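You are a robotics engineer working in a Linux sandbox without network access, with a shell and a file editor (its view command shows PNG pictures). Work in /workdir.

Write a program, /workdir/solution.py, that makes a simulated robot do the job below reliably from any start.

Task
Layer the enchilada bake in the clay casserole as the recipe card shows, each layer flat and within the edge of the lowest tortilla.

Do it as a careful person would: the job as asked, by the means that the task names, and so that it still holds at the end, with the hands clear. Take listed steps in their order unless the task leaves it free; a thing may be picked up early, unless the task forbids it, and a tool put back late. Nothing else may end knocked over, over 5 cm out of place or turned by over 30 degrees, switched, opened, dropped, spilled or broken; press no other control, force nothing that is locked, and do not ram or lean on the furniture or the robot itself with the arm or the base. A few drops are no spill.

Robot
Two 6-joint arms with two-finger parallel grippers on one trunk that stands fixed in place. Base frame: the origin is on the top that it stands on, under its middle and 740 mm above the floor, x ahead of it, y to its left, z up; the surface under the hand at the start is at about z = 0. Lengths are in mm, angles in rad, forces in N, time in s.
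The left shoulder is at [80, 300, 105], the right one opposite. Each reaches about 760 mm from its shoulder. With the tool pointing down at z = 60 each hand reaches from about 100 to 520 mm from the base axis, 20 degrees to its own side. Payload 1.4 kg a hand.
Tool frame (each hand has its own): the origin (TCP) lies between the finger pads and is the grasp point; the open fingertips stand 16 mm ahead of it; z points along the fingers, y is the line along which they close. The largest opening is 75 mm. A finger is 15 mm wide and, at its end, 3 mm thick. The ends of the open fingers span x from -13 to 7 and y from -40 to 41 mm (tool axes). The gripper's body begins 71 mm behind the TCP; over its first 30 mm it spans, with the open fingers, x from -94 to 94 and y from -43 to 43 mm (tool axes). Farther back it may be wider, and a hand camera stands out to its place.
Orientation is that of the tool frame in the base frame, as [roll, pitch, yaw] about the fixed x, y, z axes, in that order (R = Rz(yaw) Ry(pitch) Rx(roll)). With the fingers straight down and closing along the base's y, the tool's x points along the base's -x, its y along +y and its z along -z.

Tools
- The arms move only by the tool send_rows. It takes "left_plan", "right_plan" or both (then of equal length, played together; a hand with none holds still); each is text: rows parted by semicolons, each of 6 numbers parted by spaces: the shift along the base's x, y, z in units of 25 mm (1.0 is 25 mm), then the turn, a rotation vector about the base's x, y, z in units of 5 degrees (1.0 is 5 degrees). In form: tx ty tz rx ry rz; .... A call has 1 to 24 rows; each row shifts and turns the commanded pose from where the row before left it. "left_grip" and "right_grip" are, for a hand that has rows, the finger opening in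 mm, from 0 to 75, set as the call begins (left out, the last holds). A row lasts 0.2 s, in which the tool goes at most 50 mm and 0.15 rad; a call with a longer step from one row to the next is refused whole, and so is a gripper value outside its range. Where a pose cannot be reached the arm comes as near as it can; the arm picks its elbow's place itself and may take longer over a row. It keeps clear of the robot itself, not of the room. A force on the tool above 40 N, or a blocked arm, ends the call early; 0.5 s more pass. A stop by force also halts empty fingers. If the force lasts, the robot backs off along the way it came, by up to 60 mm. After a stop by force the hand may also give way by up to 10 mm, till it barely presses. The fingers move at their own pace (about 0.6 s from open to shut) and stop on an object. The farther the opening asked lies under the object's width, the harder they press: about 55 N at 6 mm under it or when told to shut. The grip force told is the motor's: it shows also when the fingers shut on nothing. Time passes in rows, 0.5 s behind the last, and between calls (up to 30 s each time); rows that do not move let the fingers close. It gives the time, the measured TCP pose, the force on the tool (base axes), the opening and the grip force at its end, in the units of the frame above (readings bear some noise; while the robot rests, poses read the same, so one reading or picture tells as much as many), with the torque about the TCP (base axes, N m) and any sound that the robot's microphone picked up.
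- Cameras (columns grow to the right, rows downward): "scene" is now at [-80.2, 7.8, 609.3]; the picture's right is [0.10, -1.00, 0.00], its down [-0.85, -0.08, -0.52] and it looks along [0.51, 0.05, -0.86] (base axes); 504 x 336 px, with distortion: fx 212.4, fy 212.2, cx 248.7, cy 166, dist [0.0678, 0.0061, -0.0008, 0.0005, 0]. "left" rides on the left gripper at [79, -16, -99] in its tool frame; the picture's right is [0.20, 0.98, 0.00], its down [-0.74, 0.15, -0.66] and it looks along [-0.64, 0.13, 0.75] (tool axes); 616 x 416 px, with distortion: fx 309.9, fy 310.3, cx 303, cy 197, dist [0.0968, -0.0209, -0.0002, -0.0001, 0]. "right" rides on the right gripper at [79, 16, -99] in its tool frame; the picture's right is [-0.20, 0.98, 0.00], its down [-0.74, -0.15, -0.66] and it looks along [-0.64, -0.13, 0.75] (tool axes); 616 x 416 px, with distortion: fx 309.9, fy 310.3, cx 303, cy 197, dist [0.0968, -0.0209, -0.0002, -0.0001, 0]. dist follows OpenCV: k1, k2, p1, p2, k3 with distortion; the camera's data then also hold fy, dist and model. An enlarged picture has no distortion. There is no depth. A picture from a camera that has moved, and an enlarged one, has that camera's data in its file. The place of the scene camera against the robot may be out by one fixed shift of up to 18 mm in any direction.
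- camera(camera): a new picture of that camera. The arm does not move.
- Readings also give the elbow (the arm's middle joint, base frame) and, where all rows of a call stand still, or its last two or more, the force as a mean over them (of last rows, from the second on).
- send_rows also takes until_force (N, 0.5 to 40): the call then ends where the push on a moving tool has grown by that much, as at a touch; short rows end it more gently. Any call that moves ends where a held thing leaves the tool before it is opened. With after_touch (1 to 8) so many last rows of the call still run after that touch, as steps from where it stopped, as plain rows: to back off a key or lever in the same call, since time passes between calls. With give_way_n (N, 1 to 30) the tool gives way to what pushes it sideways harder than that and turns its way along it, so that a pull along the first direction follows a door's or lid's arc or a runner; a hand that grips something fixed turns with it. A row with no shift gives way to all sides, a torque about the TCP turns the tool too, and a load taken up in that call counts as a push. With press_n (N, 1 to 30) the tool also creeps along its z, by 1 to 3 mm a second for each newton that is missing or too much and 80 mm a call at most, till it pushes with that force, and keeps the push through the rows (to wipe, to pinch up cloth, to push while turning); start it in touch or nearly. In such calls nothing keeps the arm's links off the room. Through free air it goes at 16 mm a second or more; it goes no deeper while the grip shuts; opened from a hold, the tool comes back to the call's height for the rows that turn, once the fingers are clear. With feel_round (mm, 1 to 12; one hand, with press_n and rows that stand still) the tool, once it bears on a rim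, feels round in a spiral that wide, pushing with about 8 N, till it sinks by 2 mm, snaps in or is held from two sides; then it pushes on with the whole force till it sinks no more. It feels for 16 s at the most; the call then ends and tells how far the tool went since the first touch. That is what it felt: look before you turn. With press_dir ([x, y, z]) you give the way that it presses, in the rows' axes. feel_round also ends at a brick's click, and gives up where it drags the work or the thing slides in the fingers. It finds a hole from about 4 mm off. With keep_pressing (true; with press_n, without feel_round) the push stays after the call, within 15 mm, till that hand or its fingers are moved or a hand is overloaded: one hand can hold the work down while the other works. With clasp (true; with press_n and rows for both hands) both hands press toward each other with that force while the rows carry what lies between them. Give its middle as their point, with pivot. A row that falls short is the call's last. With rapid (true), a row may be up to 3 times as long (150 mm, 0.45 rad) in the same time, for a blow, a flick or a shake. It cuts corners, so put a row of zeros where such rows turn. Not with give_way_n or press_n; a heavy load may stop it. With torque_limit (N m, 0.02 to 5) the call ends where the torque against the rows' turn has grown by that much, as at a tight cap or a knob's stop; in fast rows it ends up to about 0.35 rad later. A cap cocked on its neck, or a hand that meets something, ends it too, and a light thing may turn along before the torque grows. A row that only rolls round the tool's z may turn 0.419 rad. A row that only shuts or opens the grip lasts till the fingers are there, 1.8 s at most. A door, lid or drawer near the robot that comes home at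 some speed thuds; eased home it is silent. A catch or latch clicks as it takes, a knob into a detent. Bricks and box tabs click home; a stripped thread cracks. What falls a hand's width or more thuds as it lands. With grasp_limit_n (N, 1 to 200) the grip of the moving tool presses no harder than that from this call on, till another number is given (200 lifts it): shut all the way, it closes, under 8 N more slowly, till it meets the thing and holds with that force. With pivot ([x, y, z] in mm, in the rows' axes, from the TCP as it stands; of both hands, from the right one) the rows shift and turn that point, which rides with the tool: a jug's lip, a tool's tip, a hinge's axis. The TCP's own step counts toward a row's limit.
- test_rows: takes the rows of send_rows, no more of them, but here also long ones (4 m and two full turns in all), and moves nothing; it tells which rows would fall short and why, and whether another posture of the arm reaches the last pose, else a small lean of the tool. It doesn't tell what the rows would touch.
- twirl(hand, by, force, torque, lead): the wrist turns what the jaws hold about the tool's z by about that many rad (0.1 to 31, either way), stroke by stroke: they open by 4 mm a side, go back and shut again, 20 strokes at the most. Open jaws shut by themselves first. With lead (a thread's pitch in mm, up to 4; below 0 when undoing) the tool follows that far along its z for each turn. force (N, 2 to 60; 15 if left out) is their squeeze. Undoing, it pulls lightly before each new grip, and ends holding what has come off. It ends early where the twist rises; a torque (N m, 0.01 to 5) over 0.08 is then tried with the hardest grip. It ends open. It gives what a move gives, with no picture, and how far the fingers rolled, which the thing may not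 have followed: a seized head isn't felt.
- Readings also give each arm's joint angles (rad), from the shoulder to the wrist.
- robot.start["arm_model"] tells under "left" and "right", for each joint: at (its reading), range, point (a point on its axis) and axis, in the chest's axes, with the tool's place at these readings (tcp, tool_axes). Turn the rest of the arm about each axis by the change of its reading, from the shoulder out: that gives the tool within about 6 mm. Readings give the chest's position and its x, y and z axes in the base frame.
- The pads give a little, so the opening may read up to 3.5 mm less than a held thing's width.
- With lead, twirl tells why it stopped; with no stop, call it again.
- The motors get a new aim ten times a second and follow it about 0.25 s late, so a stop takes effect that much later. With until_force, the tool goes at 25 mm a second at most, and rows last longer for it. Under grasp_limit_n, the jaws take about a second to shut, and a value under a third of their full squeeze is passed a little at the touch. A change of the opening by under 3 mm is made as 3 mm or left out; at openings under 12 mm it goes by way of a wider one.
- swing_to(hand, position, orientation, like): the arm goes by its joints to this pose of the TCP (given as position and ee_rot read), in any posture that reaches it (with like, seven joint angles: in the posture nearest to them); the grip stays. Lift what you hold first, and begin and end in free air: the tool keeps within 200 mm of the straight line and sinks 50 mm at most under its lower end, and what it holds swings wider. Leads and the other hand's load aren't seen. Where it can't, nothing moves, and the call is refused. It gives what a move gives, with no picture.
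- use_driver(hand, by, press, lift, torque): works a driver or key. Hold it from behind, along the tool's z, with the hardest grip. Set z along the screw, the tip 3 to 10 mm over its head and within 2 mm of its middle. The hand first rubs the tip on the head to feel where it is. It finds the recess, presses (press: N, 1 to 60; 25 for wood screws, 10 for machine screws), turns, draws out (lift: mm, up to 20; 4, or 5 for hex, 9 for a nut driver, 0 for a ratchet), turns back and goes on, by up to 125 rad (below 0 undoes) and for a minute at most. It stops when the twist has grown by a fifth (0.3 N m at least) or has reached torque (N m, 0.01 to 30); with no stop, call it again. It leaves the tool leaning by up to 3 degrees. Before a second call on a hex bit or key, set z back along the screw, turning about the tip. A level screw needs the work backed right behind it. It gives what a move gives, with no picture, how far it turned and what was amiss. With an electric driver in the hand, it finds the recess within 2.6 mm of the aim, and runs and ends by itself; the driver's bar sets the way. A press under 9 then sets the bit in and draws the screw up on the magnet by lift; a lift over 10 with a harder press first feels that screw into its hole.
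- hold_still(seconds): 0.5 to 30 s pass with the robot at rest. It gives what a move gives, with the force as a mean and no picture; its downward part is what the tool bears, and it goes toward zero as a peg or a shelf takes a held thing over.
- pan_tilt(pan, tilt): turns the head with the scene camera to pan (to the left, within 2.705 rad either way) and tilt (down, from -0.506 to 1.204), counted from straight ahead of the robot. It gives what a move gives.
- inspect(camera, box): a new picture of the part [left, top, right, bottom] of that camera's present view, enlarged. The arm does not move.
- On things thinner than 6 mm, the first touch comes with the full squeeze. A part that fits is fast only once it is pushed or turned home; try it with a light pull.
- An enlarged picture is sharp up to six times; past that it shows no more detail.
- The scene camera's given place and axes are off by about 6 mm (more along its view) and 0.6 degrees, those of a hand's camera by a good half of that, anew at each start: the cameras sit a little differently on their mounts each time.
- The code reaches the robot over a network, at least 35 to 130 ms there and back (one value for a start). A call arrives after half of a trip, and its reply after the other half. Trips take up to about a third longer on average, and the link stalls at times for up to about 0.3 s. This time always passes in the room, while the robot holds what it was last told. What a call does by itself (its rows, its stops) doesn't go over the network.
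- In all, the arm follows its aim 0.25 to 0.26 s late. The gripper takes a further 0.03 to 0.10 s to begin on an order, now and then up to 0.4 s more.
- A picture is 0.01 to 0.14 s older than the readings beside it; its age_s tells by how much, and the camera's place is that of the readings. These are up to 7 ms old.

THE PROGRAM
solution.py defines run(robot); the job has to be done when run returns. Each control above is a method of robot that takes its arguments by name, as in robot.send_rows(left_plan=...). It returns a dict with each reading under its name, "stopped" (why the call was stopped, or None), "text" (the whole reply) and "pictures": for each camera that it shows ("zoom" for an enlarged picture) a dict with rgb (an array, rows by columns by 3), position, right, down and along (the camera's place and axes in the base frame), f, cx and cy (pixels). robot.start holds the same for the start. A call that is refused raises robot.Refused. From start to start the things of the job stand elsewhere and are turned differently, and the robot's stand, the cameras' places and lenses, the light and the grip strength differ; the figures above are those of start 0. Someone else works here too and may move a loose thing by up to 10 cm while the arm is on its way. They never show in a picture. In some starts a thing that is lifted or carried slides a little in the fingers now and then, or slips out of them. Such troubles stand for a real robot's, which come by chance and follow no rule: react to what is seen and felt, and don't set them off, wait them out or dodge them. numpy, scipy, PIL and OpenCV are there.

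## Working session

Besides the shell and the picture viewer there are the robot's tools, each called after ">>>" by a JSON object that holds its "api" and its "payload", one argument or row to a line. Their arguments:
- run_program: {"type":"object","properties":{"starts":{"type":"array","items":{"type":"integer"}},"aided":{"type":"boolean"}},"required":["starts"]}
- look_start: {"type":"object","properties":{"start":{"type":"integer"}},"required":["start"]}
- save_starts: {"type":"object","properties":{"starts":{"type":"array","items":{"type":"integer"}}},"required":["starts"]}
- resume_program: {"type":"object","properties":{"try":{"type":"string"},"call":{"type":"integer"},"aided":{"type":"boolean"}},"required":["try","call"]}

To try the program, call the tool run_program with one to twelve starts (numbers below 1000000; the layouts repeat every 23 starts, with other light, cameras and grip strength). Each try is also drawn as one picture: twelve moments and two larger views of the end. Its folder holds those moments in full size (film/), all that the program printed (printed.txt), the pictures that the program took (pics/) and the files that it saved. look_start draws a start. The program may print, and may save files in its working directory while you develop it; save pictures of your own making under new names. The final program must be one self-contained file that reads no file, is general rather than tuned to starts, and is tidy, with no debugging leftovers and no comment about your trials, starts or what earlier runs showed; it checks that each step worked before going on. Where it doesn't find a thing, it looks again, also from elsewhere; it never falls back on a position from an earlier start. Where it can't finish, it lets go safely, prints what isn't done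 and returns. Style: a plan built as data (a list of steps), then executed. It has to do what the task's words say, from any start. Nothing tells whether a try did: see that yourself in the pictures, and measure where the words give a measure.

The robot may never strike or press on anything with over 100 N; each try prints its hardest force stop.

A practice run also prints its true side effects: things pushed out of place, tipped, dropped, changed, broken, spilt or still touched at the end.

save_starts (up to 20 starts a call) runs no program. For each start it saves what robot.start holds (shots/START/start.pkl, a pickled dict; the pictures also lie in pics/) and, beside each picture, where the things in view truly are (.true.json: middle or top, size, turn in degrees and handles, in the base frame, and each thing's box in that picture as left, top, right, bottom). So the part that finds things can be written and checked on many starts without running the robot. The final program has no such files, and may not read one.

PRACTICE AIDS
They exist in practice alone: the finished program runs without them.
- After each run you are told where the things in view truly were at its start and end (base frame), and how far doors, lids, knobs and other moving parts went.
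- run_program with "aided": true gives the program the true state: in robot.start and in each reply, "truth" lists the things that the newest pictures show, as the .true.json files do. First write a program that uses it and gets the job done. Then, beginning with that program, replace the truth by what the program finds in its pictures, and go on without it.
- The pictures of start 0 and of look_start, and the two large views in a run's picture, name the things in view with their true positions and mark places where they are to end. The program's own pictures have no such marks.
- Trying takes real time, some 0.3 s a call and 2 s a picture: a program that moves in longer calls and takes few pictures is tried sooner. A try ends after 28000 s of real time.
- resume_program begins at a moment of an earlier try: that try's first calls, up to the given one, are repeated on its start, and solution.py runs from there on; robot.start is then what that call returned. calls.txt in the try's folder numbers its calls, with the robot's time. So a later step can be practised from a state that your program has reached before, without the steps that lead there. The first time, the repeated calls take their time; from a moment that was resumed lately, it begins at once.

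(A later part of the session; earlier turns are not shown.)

View /workdir/tmp/z1.png

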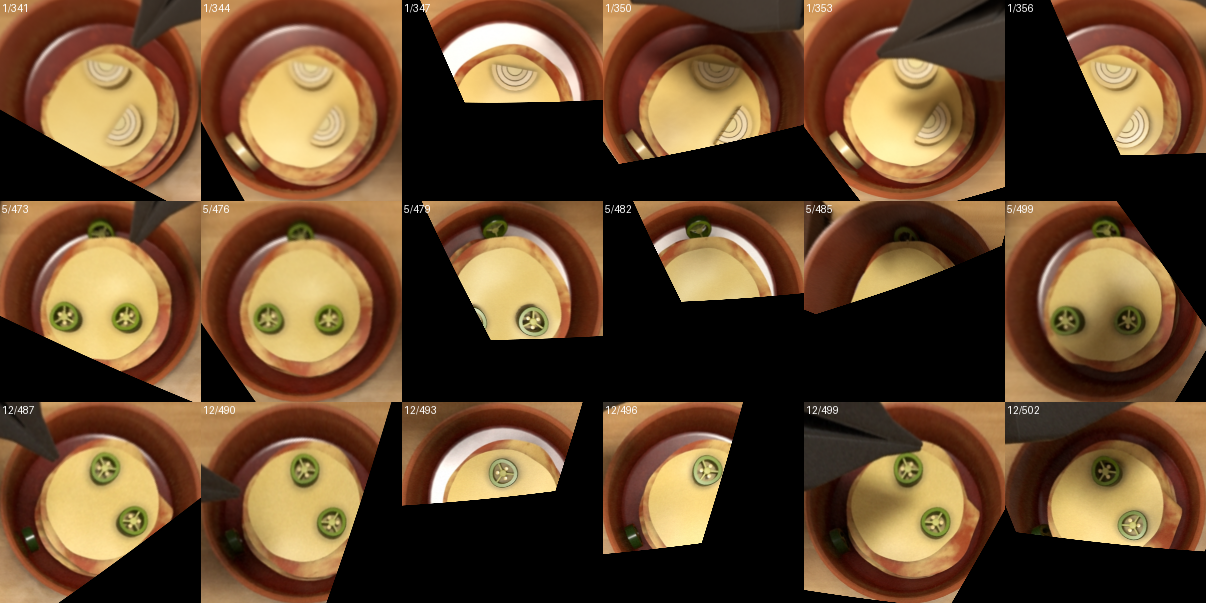

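```bash
cd /workdir; ls; wc -l src/*; cat mk.sh; cat dryall.sh
```

```text
an1.py
an10.py
an11.py
an12.py
an13.py
an14.py
an15.py
an16.py
an17.py
an18.py
an19.py
an2.py
an20.py
an21.py
an22.py
an23.py
an24.py
an25.py
an26.py
an27.py
an28.py
an3.py
an30.py
an31.py
an32.py
an33.py
an34.py
an35.py
an36.py
an37.py
an38.py
an39.py
an4.py
an5.py
an6.py
an7.py
an8.py
an9.py
dbg.txt
dev
dry.sh
dryall.sh
exp.py
exp2.py
exp3.py
exp4.py
kin.py
mk.sh
mkx.sh
mont.py
old
pics
runs
shots
solution.py
src
start0
t1.py
t_cal.py
tmp
  204 src/p1_geometry.py
  354 src/p2_camera.py
  159 src/p3_arm.py
  407 src/p4_vision.py
  170 src/p5_room.py
  244 src/p6_skills.py
  450 src/p7_job.py
 1988 total
#!/bin/bash
cat src/p*.py dev/log.py $1 dev/tail.py > solution.py
#!/bin/bash
export OMP_NUM_THREADS=1
seq 0 22 | xargs -P2 -I{} sh -c 'python3 /workdir/dev/dry.py {} >/dev/null 2>&1'
for n in $(seq 0 22); do echo "$n: $(tail -1 /workdir/tmp/f$n/dbg.txt) minp $(grep pinch /workdir/tmp/f$n/dbg.txt | sed 's/.* p \([0-9]*\) .*clear \[\(.*\)\]/\1(\2)/' | sort -n | head -2 | tr '\n' ' ') left $(grep -c 'pinch left' /workdir/tmp/f$n/dbg.txt)"; grep -E ">>|Error" /workdir/tmp/f$n/dbg.txt | grep -v layered | cut -c1-120 | uniq -c | head -5; done
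```

```bash
cd /workdir; cat src/p1*.py src/p2*.py
```

```text
"""Layers the enchilada bake in the clay casserole, in the order of the recipe card.

The joint readings are a few degrees off, so each arm calibrates itself against the round
things that its hand camera sees, and looks again before every grasp and every placing.
Lengths are in mm and angles in rad, unless a name or a comment says degrees.
"""
from contextlib import suppress
from dataclasses import dataclass, field, replace
from itertools import product

import cv2
import numpy as np
from numpy.lib.stride_tricks import sliding_window_view
from scipy.ndimage import gaussian_filter, map_coordinates, maximum_filter, uniform_filter1d
from scipy.sparse.csgraph import dijkstra
from scipy.spatial.transform import Rotation


class Trouble(Exception):
    """A step did not work out."""


# ------------------------------------------------------------------------------------ geometry

X, Y, Z = range(3)
UP = np.array([0.0, 0.0, 1.0])
SIDES = {"left": 1.0, "right": -1.0}
JOINT_RANGE = np.array([[-2.583, 3.019], [-1.536, 2.059], [0.035, 3.054],
                        [-1.536, 1.536], [0.035, 3.107], [-2.059, 2.059]])
ELBOW_LEAST = 0.38
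WRIST_TO_TCP = np.array([44.0, 0.0, 166.3])
TIP = np.array([0.0, 0.0, 16.0])


def vector(x, y, z):
    return np.stack(np.broadcast_arrays(x, y, z), -1).astype(float)


def level(heading):
    return vector(np.cos(heading), np.sin(heading), 0)


def at_height(point, z):
    return vector(point[..., X], point[..., Y], z)


def norm(v):
    return np.linalg.norm(v, axis=-1)


def bearing(v):
    return np.arctan2(v[..., Y], v[..., X])


def ring(centre, radius, count=72):
    return centre + np.reshape(radius, (-1, 1)) * level(np.arange(count) * 2 * np.pi / count)


def from_segment(points, a, b):
    """Distances of points from the straight piece between a and b."""
    a, along = a[..., None, :], (b - a)[..., None, :]
    part = np.clip(((points - a) * along).sum(-1) / (along**2).sum(-1), 0, 1)
    return norm(points - a - part[..., None] * along)


def grid(*axes):
    return [a.ravel() for a in np.meshgrid(*axes, indexing="ij")]


def shift(offset):
    """Poses are 4 x 4 matrices; this and the following functions also take stacks of them."""
    offset = np.asarray(offset, float)
    pose = np.broadcast_to(np.eye(4), offset.shape[:-1] + (4, 4)).copy()
    pose[..., :3, 3] = offset
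    return pose


def spin(axis, angle):
    pose = shift(np.zeros(np.shape(angle) + (3,)))
    a, b = (axis + 1) % 3, (axis + 2) % 3
    pose[..., a, a] = pose[..., b, b] = np.cos(angle)
    pose[..., b, a], pose[..., a, b] = np.sin(angle), -np.sin(angle)
    return pose


def make_pose(position, axes):
    pose = shift(position)
    pose[:3, :3] = axes
    return pose


def place_of(pose):
    return pose[..., :3, 3]


def carry(pose, points):
    return points @ np.swapaxes(pose[..., :3, :3], -1, -2) + place_of(pose)[..., None, :]


def tip_pose(tip, heading, pitch, roll=0.0, lean=0.0):
    """The tool with the middle of its fingertips at tip, pointing along heading, pitch below level."""
    return (shift(tip) @ spin(Z, heading) @ spin(Y, pitch) @ spin(X, roll)
            @ spin(Y, np.pi / 2 - np.asarray(lean)) @ shift(-TIP))


def tip_of(pose):
    return place_of(pose @ shift(TIP))


def arm_base(side):
    return np.array([60.0, 300.0 * side, 105.0])


def arm_links(side, q):
    """Poses of the shoulder, the elbow, the two wrist joints and the tool."""
    shoulder = shift(arm_base(side)) @ spin(Z, -side * q[..., 0]) @ shift([20, 0, 0]) @ spin(Y, q[..., 1])
    elbow = shoulder @ shift([0, 0, 264]) @ spin(Y, q[..., 2] - np.pi / 2)
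    wrist = elbow @ shift([245, 0, 60]) @ spin(Y, q[..., 3])
    hand = wrist @ shift([74, 0, 0]) @ spin(Z, side * (q[..., 4] - np.pi / 2))
    tool = hand @ spin(X, -side * q[..., 5]) @ spin(Y, np.pi / 2) @ shift(WRIST_TO_TCP)
    return shoulder, elbow, wrist, hand, tool


def tool_pose(side, q):
    return arm_links(side, q)[-1]


def solve_joints(side, pose):
    """Joint angles for a tool pose; NaN where it is too far away."""
    upper, fore = 264.0, np.hypot(245, 60)
    hand = place_of(pose @ shift(-WRIST_TO_TCP)) - arm_base(side)
    yaw = bearing(hand)
    local = spin(Z, -yaw) @ pose
    sway = np.arcsin(np.clip(local[..., Y, Z], -1, 1))
    dip = np.arctan2(-local[..., Z, Z], local[..., X, Z])
    out = norm(hand[..., :2]) - 20 - 74 * np.cos(dip)
    high = hand[..., Z] + 74 * np.sin(dip)
    span = np.hypot(out, high)
    with np.errstate(invalid="ignore"):
        lift = np.arctan2(out, high) - np.arccos((upper**2 + span**2 - fore**2) / (2 * upper * span))
    slope = np.arctan2(upper * np.cos(lift) - high, out - upper * np.sin(lift)) + np.arctan2(60, 245)
    rest = spin(Z, -sway) @ spin(Y, -dip) @ local
    return np.stack([-side * yaw, lift, slope - lift + np.pi / 2, dip - slope, np.pi / 2 + side * sway,
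                     -side * np.arctan2(rest[..., Z, Y], rest[..., Y, Y])], -1)


def joint_room(q):
    """How far the tightest joint is from its stop; below 0 where the pose can't be reached."""
    room = np.minimum(q - JOINT_RANGE[:, 0], JOINT_RANGE[:, 1] - q).min(-1)
    return np.nan_to_num(room, nan=-1.0)


def gravity_load(side, q):
    """The weight's moment (kg m) about the shoulder, the elbow and the two wrist joints."""
    links = arm_links(side, q)
    places = np.stack([place_of(link) for link in links], -2) / 1000
    mass = np.array([0.0, 1.0, 0.55, 0.55, 0.25])
    axes = [link[..., :3, Y] for link in links[:3]] + [side * links[3][..., :3, Z]]
    levers = [mass[j:] @ (places[..., j:, :] - places[..., j, None, :]) for j in range(4)]
    return np.stack([(np.cross(lever, -UP) * axis).sum(-1) for lever, axis in zip(levers, axes)], -1)


FINGER_OUTLINE = np.array([[-45, 2.2, -27], [-18, 0, 1.4], [-5.2, -0.2, 15.3], [5.5, -0.4, 14.6],
                           [5.7, 2.4, 15.9], [5.6, 7.5, -11], [5.6, 23, -48]])


def on_finger(points, sign, opening):
    """Points given from a finger's inner face, in the tool's frame."""
    return (points + [0, opening / 2, 0]) * [1, sign, 1]


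def subdivide(corners, step):
    pieces = [np.linspace(a, b, int(norm(b - a) // step) + 3)[1:-1] for a, b in zip(corners, corners[1:])]
    return np.concatenate(pieces)


def hand_shape(side, opening):
    """Points on the fingers, and points on the rest of the hand, in the tool's frame."""
    finger = np.r_[FINGER_OUTLINE, subdivide(FINGER_OUTLINE, 14), [[-18, 5, 1], [-45, 12, -27], [-70, 13, -44]]]
    fingers = np.concatenate([on_finger(finger, sign, opening) for sign in (-1, 1)])
    plate = np.r_[vector(*grid(np.linspace(-96, 10, 6), [-44, 44], [-58, -80])),
                  vector(*grid([-96, 10], [-15, 15], [-58, -92]))]
    wrist = np.concatenate([ring(np.array([-44, 0, z]), 31, 8) for z in (-105, -135, -170)])
    camera = np.array([[90, 0, -92], [104, 0, -109], [88, 0, -124], [72, 0, -106]])
    camera = np.r_[camera + [0, 12, 0], camera - [0, 12, 0], [[20, 0, -115], [50, 0, -110]]] - [0, 17 * side, 0]
    return fingers, np.r_[plate, wrist, camera]


HOUSING_RADII = np.array([57.0, 52.0, 42.0, 49.0, 47.0, 45.0])


def housings(links):
    """Middles of the balls that cover the elbow, the forearm and the wrist."""
    return np.concatenate([carry(links[1], np.array([[0, 0, 0], [0, 0, 60], [120, 0, 60]])),
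                           carry(links[2], np.array([[0, 0, 0], [74, 0, 0], [74, 0, 55]]))], -2)


def self_clearance(side, q, opening):
    """How far the hand keeps from its own arm's foot and upper arm."""
    links = arm_links(side, q)
    hand = carry(links[-1], np.concatenate(hand_shape(side, opening)))
    foot, wing = at_height(arm_base(side), 0), np.array([0, 80, 0])
    return np.min([from_segment(hand, foot, arm_base(side)) - 78, from_segment(hand, foot - wing, foot + wing) - 63,
                   from_segment(hand, place_of(links[0]), place_of(links[1])) - 42], (0, -1))


# ------------------------------------------------------------------------------------ pictures

class Lens:
    """Maps between points in a camera's frame and its pixels."""

    def __init__(self, picture):
        self.size = np.array(picture["rgb"].shape[1::-1])
        self.focal = np.array([picture["f"], picture.get("fy", picture["f"])])
        self.middle = np.array([picture["cx"], picture["cy"]])
        self.radial = np.asarray(picture.get("dist", [0, 0]), float)[:2]

    def stretch(self, plane):
        r2 = np.minimum((plane**2).sum(-1, keepdims=True), 2.5)
        return 1 + r2 * (self.radial[0] + r2 * self.radial[1])

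    def pixels(self, points):
        plane = points[..., :2] / np.maximum(points[..., 2:], 1e-3)
        return plane * self.stretch(plane) * self.focal + self.middle

    def rays(self, pixels):
        plane = seen = (pixels - self.middle) / self.focal
        for _ in range(6):
            plane = seen / self.stretch(plane)
        rays = vector(plane[..., 0], plane[..., 1], 1)
        return rays / norm(rays)[..., None]


def seen_from(camera, points):
    return (points - place_of(camera)[..., None, :]) @ camera[..., :3, :3]


def lookup(mask, pixels):
    """The mask's values at these pixels; False outside it."""
    size = np.array(mask.shape[::-1])
    pixels = np.nan_to_num(pixels, nan=-1.0)
    index = np.clip(pixels, 0, size - 1).astype(int)
    return mask[index[..., 1], index[..., 0]] & ((pixels >= 0) & (pixels < size)).all(-1)


BRIGHT, PALE = (1, 0, 0), (0, 0, 1)
RED, GREEN, BLUE, WARM = (1, -1, 0), (-0.6, 1, -0.4), (0, -1, 1), (1, 0, -1)


def tinted(rgb, tint):
    """A weighted sum of the colours' logarithms; with weights that add up to 0, shade hardly changes it."""
    return np.log(rgb + np.float32(12)) @ np.float32(tint)


class Shot:
    """A hand camera's picture, the joint angles at which it was taken, and the part that the hand leaves free."""

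    def __init__(self, rgb, joints, free):
        self.rgb, self.joints, self.free = cv2.GaussianBlur(rgb, (0, 0), 0.8), joints, free
        self.plain_green = np.median(tinted(self.rgb[::4, ::4], GREEN))

    def channel(self, tint):
        return tinted(self.rgb, tint)


def find_edges(image, pixels, reach, least):
    """Where the image falls most steeply across an outline, going to its left-hand side.

    Gives the outline's normals, the edge points, and which of those are clear edges.
    """
    along = np.gradient(pixels, axis=0)
    normals = np.c_[-along[:, 1], along[:, 0]] / (norm(along)[:, None] + 1e-9)
    steps = np.arange(-reach - 1, reach + 1.01, 0.25)
    samples = pixels[:, None] + steps[:, None] * normals[:, None]
    fall = -4 * np.gradient(map_coordinates(image, samples.T[::-1], order=1, mode="nearest").T, axis=1)
    best = fall.argmax(1)
    clear = (fall.max(1) > least) & (abs(steps[best]) <= reach)
    return normals, samples[np.arange(len(best)), best], clear


# -------------------------------------------------------------------------------------- things

def mushroom_face(x, y):
    cap = (np.hypot(x / 19.3, (y + 4) / 21.8) < 1) & (y > -4.5)
    gills = np.hypot((abs(x) - 12) / 4.8, (y + 1.6) / 2.1) < 1
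    return cap & ~gills | (abs(x) < 6.5) & (y > -17.5) & (y < 0)


def onion_face(x, y):
    return (np.hypot(x, y + 11) < 22) & (y > -11)


@dataclass(frozen=True)
class Kind:
    """A kind of thing: its size, the height of its edge, the tint in which it stands out, by how much
    it is greener than the table, and its face unless that is round."""
    name: str
    radius: float
    height: float
    tint: tuple = field(compare=False)
    greener: tuple = (-np.inf, np.inf)
    face: object = None

    def covers(self, x, y):
        return self.face(x, y) if self.face else np.hypot(x, y) < self.radius


DISH = Kind("casserole", 100.0, 43.0, RED)
TORTILLA = Kind("tortilla", 69.1, 19.0, BRIGHT, (-np.inf, 0.09))
CHEESE = Kind("cheese slice", 56.2, 19.0, BRIGHT, (0.055, np.inf))
MUSHROOM = Kind("mushroom slice", 20.0, 10.0, PALE, (-0.03, 0.04), mushroom_face)
ONION = Kind("onion slice", 24.0, 10.0, PALE, (0.018, 0.11), onion_face)
JALAPENO = Kind("jalapeno ring", 14.0, 10.0, GREEN, (0.12, np.inf))
SHEETS, TOPPINGS = (TORTILLA, CHEESE), (MUSHROOM, ONION, JALAPENO)
ROUNDS = (DISH, *SHEETS)
RIM_WIDTH, DISH_FLOOR, DISH_FLOOR_RADIUS = 6.0, 7.0, 85.0
SHEET_THICKNESS, TOPPING_THICKNESS, SLATE_HEIGHT = 2.0, 10.0, 8.0
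SLAT_WIDTH, SLAT_HEIGHT, SLAT_PITCH = 14.0, 18.0, {TORTILLA: 43.7, CHEESE: 46.5}
CARD_WIDTH, CARD_HEIGHT, CARD_OVERHANG, CARD_LEAN = 420.0, 297.0, 35.0, np.radians(27)


# --------------------------------------------------------------------------------- calibration

@dataclass
class Lie:
    """How a topping lies: which way and how far off a step such as the slate begins, its lean on that
    edge, and the heights of its face and of the step."""
    uphill: float = 0.0
    edge: float = np.inf
    tilt: float = 0.0
    height: float = TOPPING_THICKNESS
    step: float = SLATE_HEIGHT

    @property
    def on_stack(self):
        return self.edge == -np.inf

    @property
    def slope(self):
        return np.tan(self.tilt) * level(self.uphill)

    @property
    def normal(self):
        return np.cos(self.tilt) * (UP - self.slope)


@dataclass(eq=False)
class Landmark:
    """A thing whose middle and wavy outline are part of an arm's calibration."""
    kind: Kind
    index: np.ndarray
    yaw: float = 0.0
    support: float = 0.0
    lie: Lie = None

    def centre(self, state):
        return state[self.index[:3]]

    def outline(self, state, inset=0.0):
        angle = np.arange(72) * 2 * np.pi / 72
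        waves = np.c_[np.cos(3 * angle), np.sin(3 * angle), np.cos(7 * angle), np.sin(7 * angle)]
        return ring(self.centre(state), self.kind.radius - inset + waves @ state[self.index[3:]])


class Calibration:
    """A Kalman filter over one arm's errors and the places of the things it has seen."""

    OFFSET, SAG, BASE, MOUNT, TWIST, SLACK = (slice(0, 6), slice(6, 10), slice(10, 13),
                                              slice(13, 16), slice(16, 19), slice(19, 25))
    SLACK_SIZE = np.array([0.002, 0.002, 0.002, 0.003, 0.004, 0.004])
    PIXEL_NOISE = 1.5

    def __init__(self, side, joints, picture):
        self.side, self.first, self.last = side, joints, joints
        self.lens = Lens(picture)
        axes = np.array([picture["right"], picture["down"], picture["along"]]).T
        camera = make_pose(picture["position"], Rotation.from_matrix(axes).as_matrix())
        self.mount = np.linalg.inv(tool_pose(side, joints)) @ camera
        self.state = np.zeros(25)
        self.state[1], self.state[self.SAG] = -0.021, (0.019, 0.024, 0.15, 0.1)
        spread = np.r_[0.01, 0.012, 0.015, 0.025, 0.03, 0.04, 0.004, 0.008, 0.04, 0.06,
                       3, 3, 3, 4, 3, 4, 0.004, 0.004, 0.004, self.SLACK_SIZE]
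        self.covariance = np.diag(spread**2)
        self.landmarks = []

    def bent(self, q, state):
        error = state[self.OFFSET] + state[self.SLACK] + np.zeros_like(q)
        error[..., 1:5] += state[self.SAG] * gravity_load(self.side, q)
        return error

    def base_shift(self, state):
        """The readings are about right where the arm starts, whatever its joints' errors."""
        error = self.bent(self.first, state) - state[self.SLACK]
        read, true = tool_pose(self.side, np.array([self.first, self.first + error]))
        return state[self.BASE] + place_of(read) - place_of(true)

    def links(self, q, state=None):
        """Where the arm's links truly are at these joint readings."""
        state = self.state if state is None else state
        return shift(self.base_shift(state)) @ np.array(arm_links(self.side, q + self.bent(q, state)))

    def tool(self, q, state=None):
        return self.links(q, state)[-1]

    def joints(self, pose):
        """The joint readings at which the tool is truly at this pose."""
        true = solve_joints(self.side, shift(-self.base_shift(self.state)) @ pose)
        return true - self.bent(true - self.bent(true, self.state), self.state)

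    def mounted(self, state=None):
        state = self.state if state is None else state
        return shift(state[self.MOUNT]) @ self.mount @ make_pose(
            np.zeros(3), Rotation.from_rotvec(state[self.TWIST]).as_matrix())

    def camera(self, q, state=None):
        return self.tool(q, state) @ self.mounted(state)

    def project(self, camera, points):
        return self.lens.pixels(seen_from(camera, points))

    def locate(self, shot, pixel, height):
        """The point at this height that shows at the pixel."""
        camera = self.camera(shot.joints)
        ray = camera[:3, :3] @ self.lens.rays(pixel)
        return place_of(camera) + ray * (height - place_of(camera)[Z]) / ray[Z]

    def free_view(self, opening):
        """The part of the picture that isn't hidden by the hand."""
        width, height = self.lens.size
        hidden = np.zeros((height, width), np.uint8)
        finger = np.r_[FINGER_OUTLINE, [[6, 26, -56], [6, 26, -66], [6, 0, -66], [-75, 2, -58]]]
        for sign in (-1, 1):
            corners = np.clip(self.project(self.mounted(), on_finger(finger, sign, opening)), -5000, 5000)
            cv2.fillConvexPoly(hidden, cv2.convexHull(corners.round().astype(np.int32)), 1)
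        slider = self.project(self.mounted(), vector(10, np.array([-40, 0, 40]), -63))
        hidden[int(slider[:, 1].min()):] = 1
        hidden[:1] = hidden[:, :1] = hidden[:, -1:] = 1
        return cv2.dilate(hidden, np.ones((11, 11), np.uint8)) == 0

    def move_on(self, q):
        """The play in the joints settles anew as they turn."""
        keep = np.ones(len(self.state))
        keep[self.SLACK] = np.exp(-norm(q - self.last) / 0.4 - 0.05)
        self.state = self.state * keep
        self.covariance = self.covariance * np.outer(keep, keep)
        self.covariance[self.SLACK, self.SLACK] += np.diag((1 - keep[self.SLACK]**2) * self.SLACK_SIZE**2)
        self.last = q

    def add(self, kind, centre, height_spread=0.1):
        landmark = Landmark(kind, len(self.state) + np.arange(7))
        self.state = np.r_[self.state, centre, np.zeros(4)]
        self.covariance = np.pad(self.covariance, (0, 7))
        self.covariance[landmark.index, landmark.index] = np.r_[40, 40, height_spread,
                                                                np.full(4, 0.6 if kind in SHEETS else 0.01)]**2
        self.landmarks.append(landmark)
        return landmark

    def drop(self, landmark):
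        self.state = np.delete(self.state, landmark.index)
        self.covariance = np.delete(np.delete(self.covariance, landmark.index, 0), landmark.index, 1)
        self.landmarks.remove(landmark)
        for other in self.landmarks:
            other.index = other.index - 7 * (other.index[0] > landmark.index[0])

    def loosen(self, landmark, spread):
        """Allows that the thing may have shifted by about that much."""
        self.covariance[landmark.index[:2], landmark.index[:2]] += spread**2

    def centre(self, landmark):
        return landmark.centre(self.state)

    def known(self, *kinds):
        return [landmark for landmark in self.landmarks if landmark.kind in kinds]

    def nearest(self, kind, place, within):
        near = [m for m in self.known(kind) if norm((self.centre(m) - place)[:2]) < within]
        return min(near, key=lambda m: norm(self.centre(m) - place), default=None)

    def fuse(self, measure, landmarks, reaches, noise=PIXEL_NOISE):
        """Updates the filter; measure(reach) gives a function that tells a state's misses, in pixels."""
        prior, weight = self.state.copy(), np.linalg.inv(self.covariance)
        used = np.concatenate([np.arange(self.SLACK.stop), *(landmark.index for landmark in landmarks)])
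        nudges = np.diag(np.sqrt(np.diag(self.covariance)) * 1e-3)[used]
        for reach in reaches:
            misses, origin = measure(reach), self.state
            miss = misses(origin)
            slope = np.zeros((len(miss), len(origin)))
            slope[:, used] = np.array([(misses(origin + nudge) - miss) / nudge.max() for nudge in nudges]).T
            for _ in range(4):
                left = miss + slope @ (self.state - origin)
                trust = slope.T / (noise**2 * (1 + (left / (reach / 3))**2))
                information = weight + trust @ slope
                self.state = self.state - np.linalg.solve(information, trust @ left + weight @ (self.state - prior))
        self.covariance = np.linalg.inv(information)

    def fit_points(self, shot, landmarks, pixels, noise):
        """Refines the filter from the pixels at which the landmarks' middles show."""
        def misses(state):
            centres = np.array([landmark.centre(state) for landmark in landmarks])
            return (self.project(self.camera(shot.joints, state), centres) - pixels).ravel()

        self.fuse(lambda reach: misses, landmarks, (300, 8 * noise), noise)

    def fit_outlines(self, outlines, curves, landmarks, reaches):
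        """Pulls outlines onto the edges in pictures; tells for each how many points show and how many fit.

        outlines(state) gives the pixels of each; curves holds for each the image, its mask of
        usable pixels, the least contrast, and which points count.
        """
        def search(reach):
            for pixels, (image, free, least, counts) in zip(outlines(self.state), curves):
                normals, edges, clear = find_edges(image, pixels, reach, least)
                shown = lookup(free, pixels) & counts
                yield normals * (shown & clear & lookup(free, edges))[:, None], edges, shown, pixels

        def measure(reach):
            normals, edges, *_ = map(np.concatenate, zip(*search(reach)))
            return lambda state: ((np.concatenate(outlines(state)) - edges) * normals).sum(1)

        self.fuse(measure, landmarks, reaches)
        return [(shown.sum(), (normals.any(1) & (norm(pixels - edges) < 1.5)).sum())
                for normals, edges, shown, pixels in search(3)]

    def fit_fingers(self, shots, opening):
        """Finds how the camera sits on the hand, from the fingers' outline against changing backgrounds."""
        image = tinted(np.mean([shot.rgb for shot in shots], 0), BRIGHT)
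        outline = subdivide(FINGER_OUTLINE, 6)
        fingers = [on_finger(outline, sign, opening)[::-sign] for sign in (-1, 1)]
        curves = [(-image, np.ones(image.shape, bool), 0.05, True)] * 2
        self.fit_outlines(lambda state: [self.project(self.mounted(state), finger) for finger in fingers],
                          curves, [], (24, 12, 5, 3))

    def fit_rounds(self, shot, landmarks, reaches=(10, 5, 3)):
        """Refines the filter from the edges of round things, and notes each one's share of fitting edge."""
        if not landmarks:
            return
        eye = place_of(self.camera(shot.joints))
        parts, curves = [], []
        for landmark in landmarks:
            if landmark.kind is DISH:
                rim = landmark.outline(self.state)
                outward = (rim - self.centre(landmark)) / DISH.radius
                wall_hidden = ((eye - rim) * outward).sum(1) < 0.1 * (eye[Z] - DISH.height)
                parts += [(landmark, 0.0), (landmark, RIM_WIDTH)]
                curves += [(shot.channel(RED), shot.free, 0.035, wall_hidden),
                           (-shot.channel((0.5, 0.5, 0)), shot.free, 0.035, True)]
            else:
                parts.append((landmark, 0.0))
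                curves.append((shot.channel(landmark.kind.tint), shot.free, 0.04, True))

        def outlines(state):
            camera = self.camera(shot.joints, state)
            return [self.project(camera, landmark.outline(state, inset)) for landmark, inset in parts]

        counts = self.fit_outlines(outlines, curves, landmarks, reaches)
        for landmark in landmarks:
            shown, fitting = np.sum([c for c, part in zip(counts, parts) if part[0] is landmark], 0)
            landmark.support = fitting / max(shown, 20)
```

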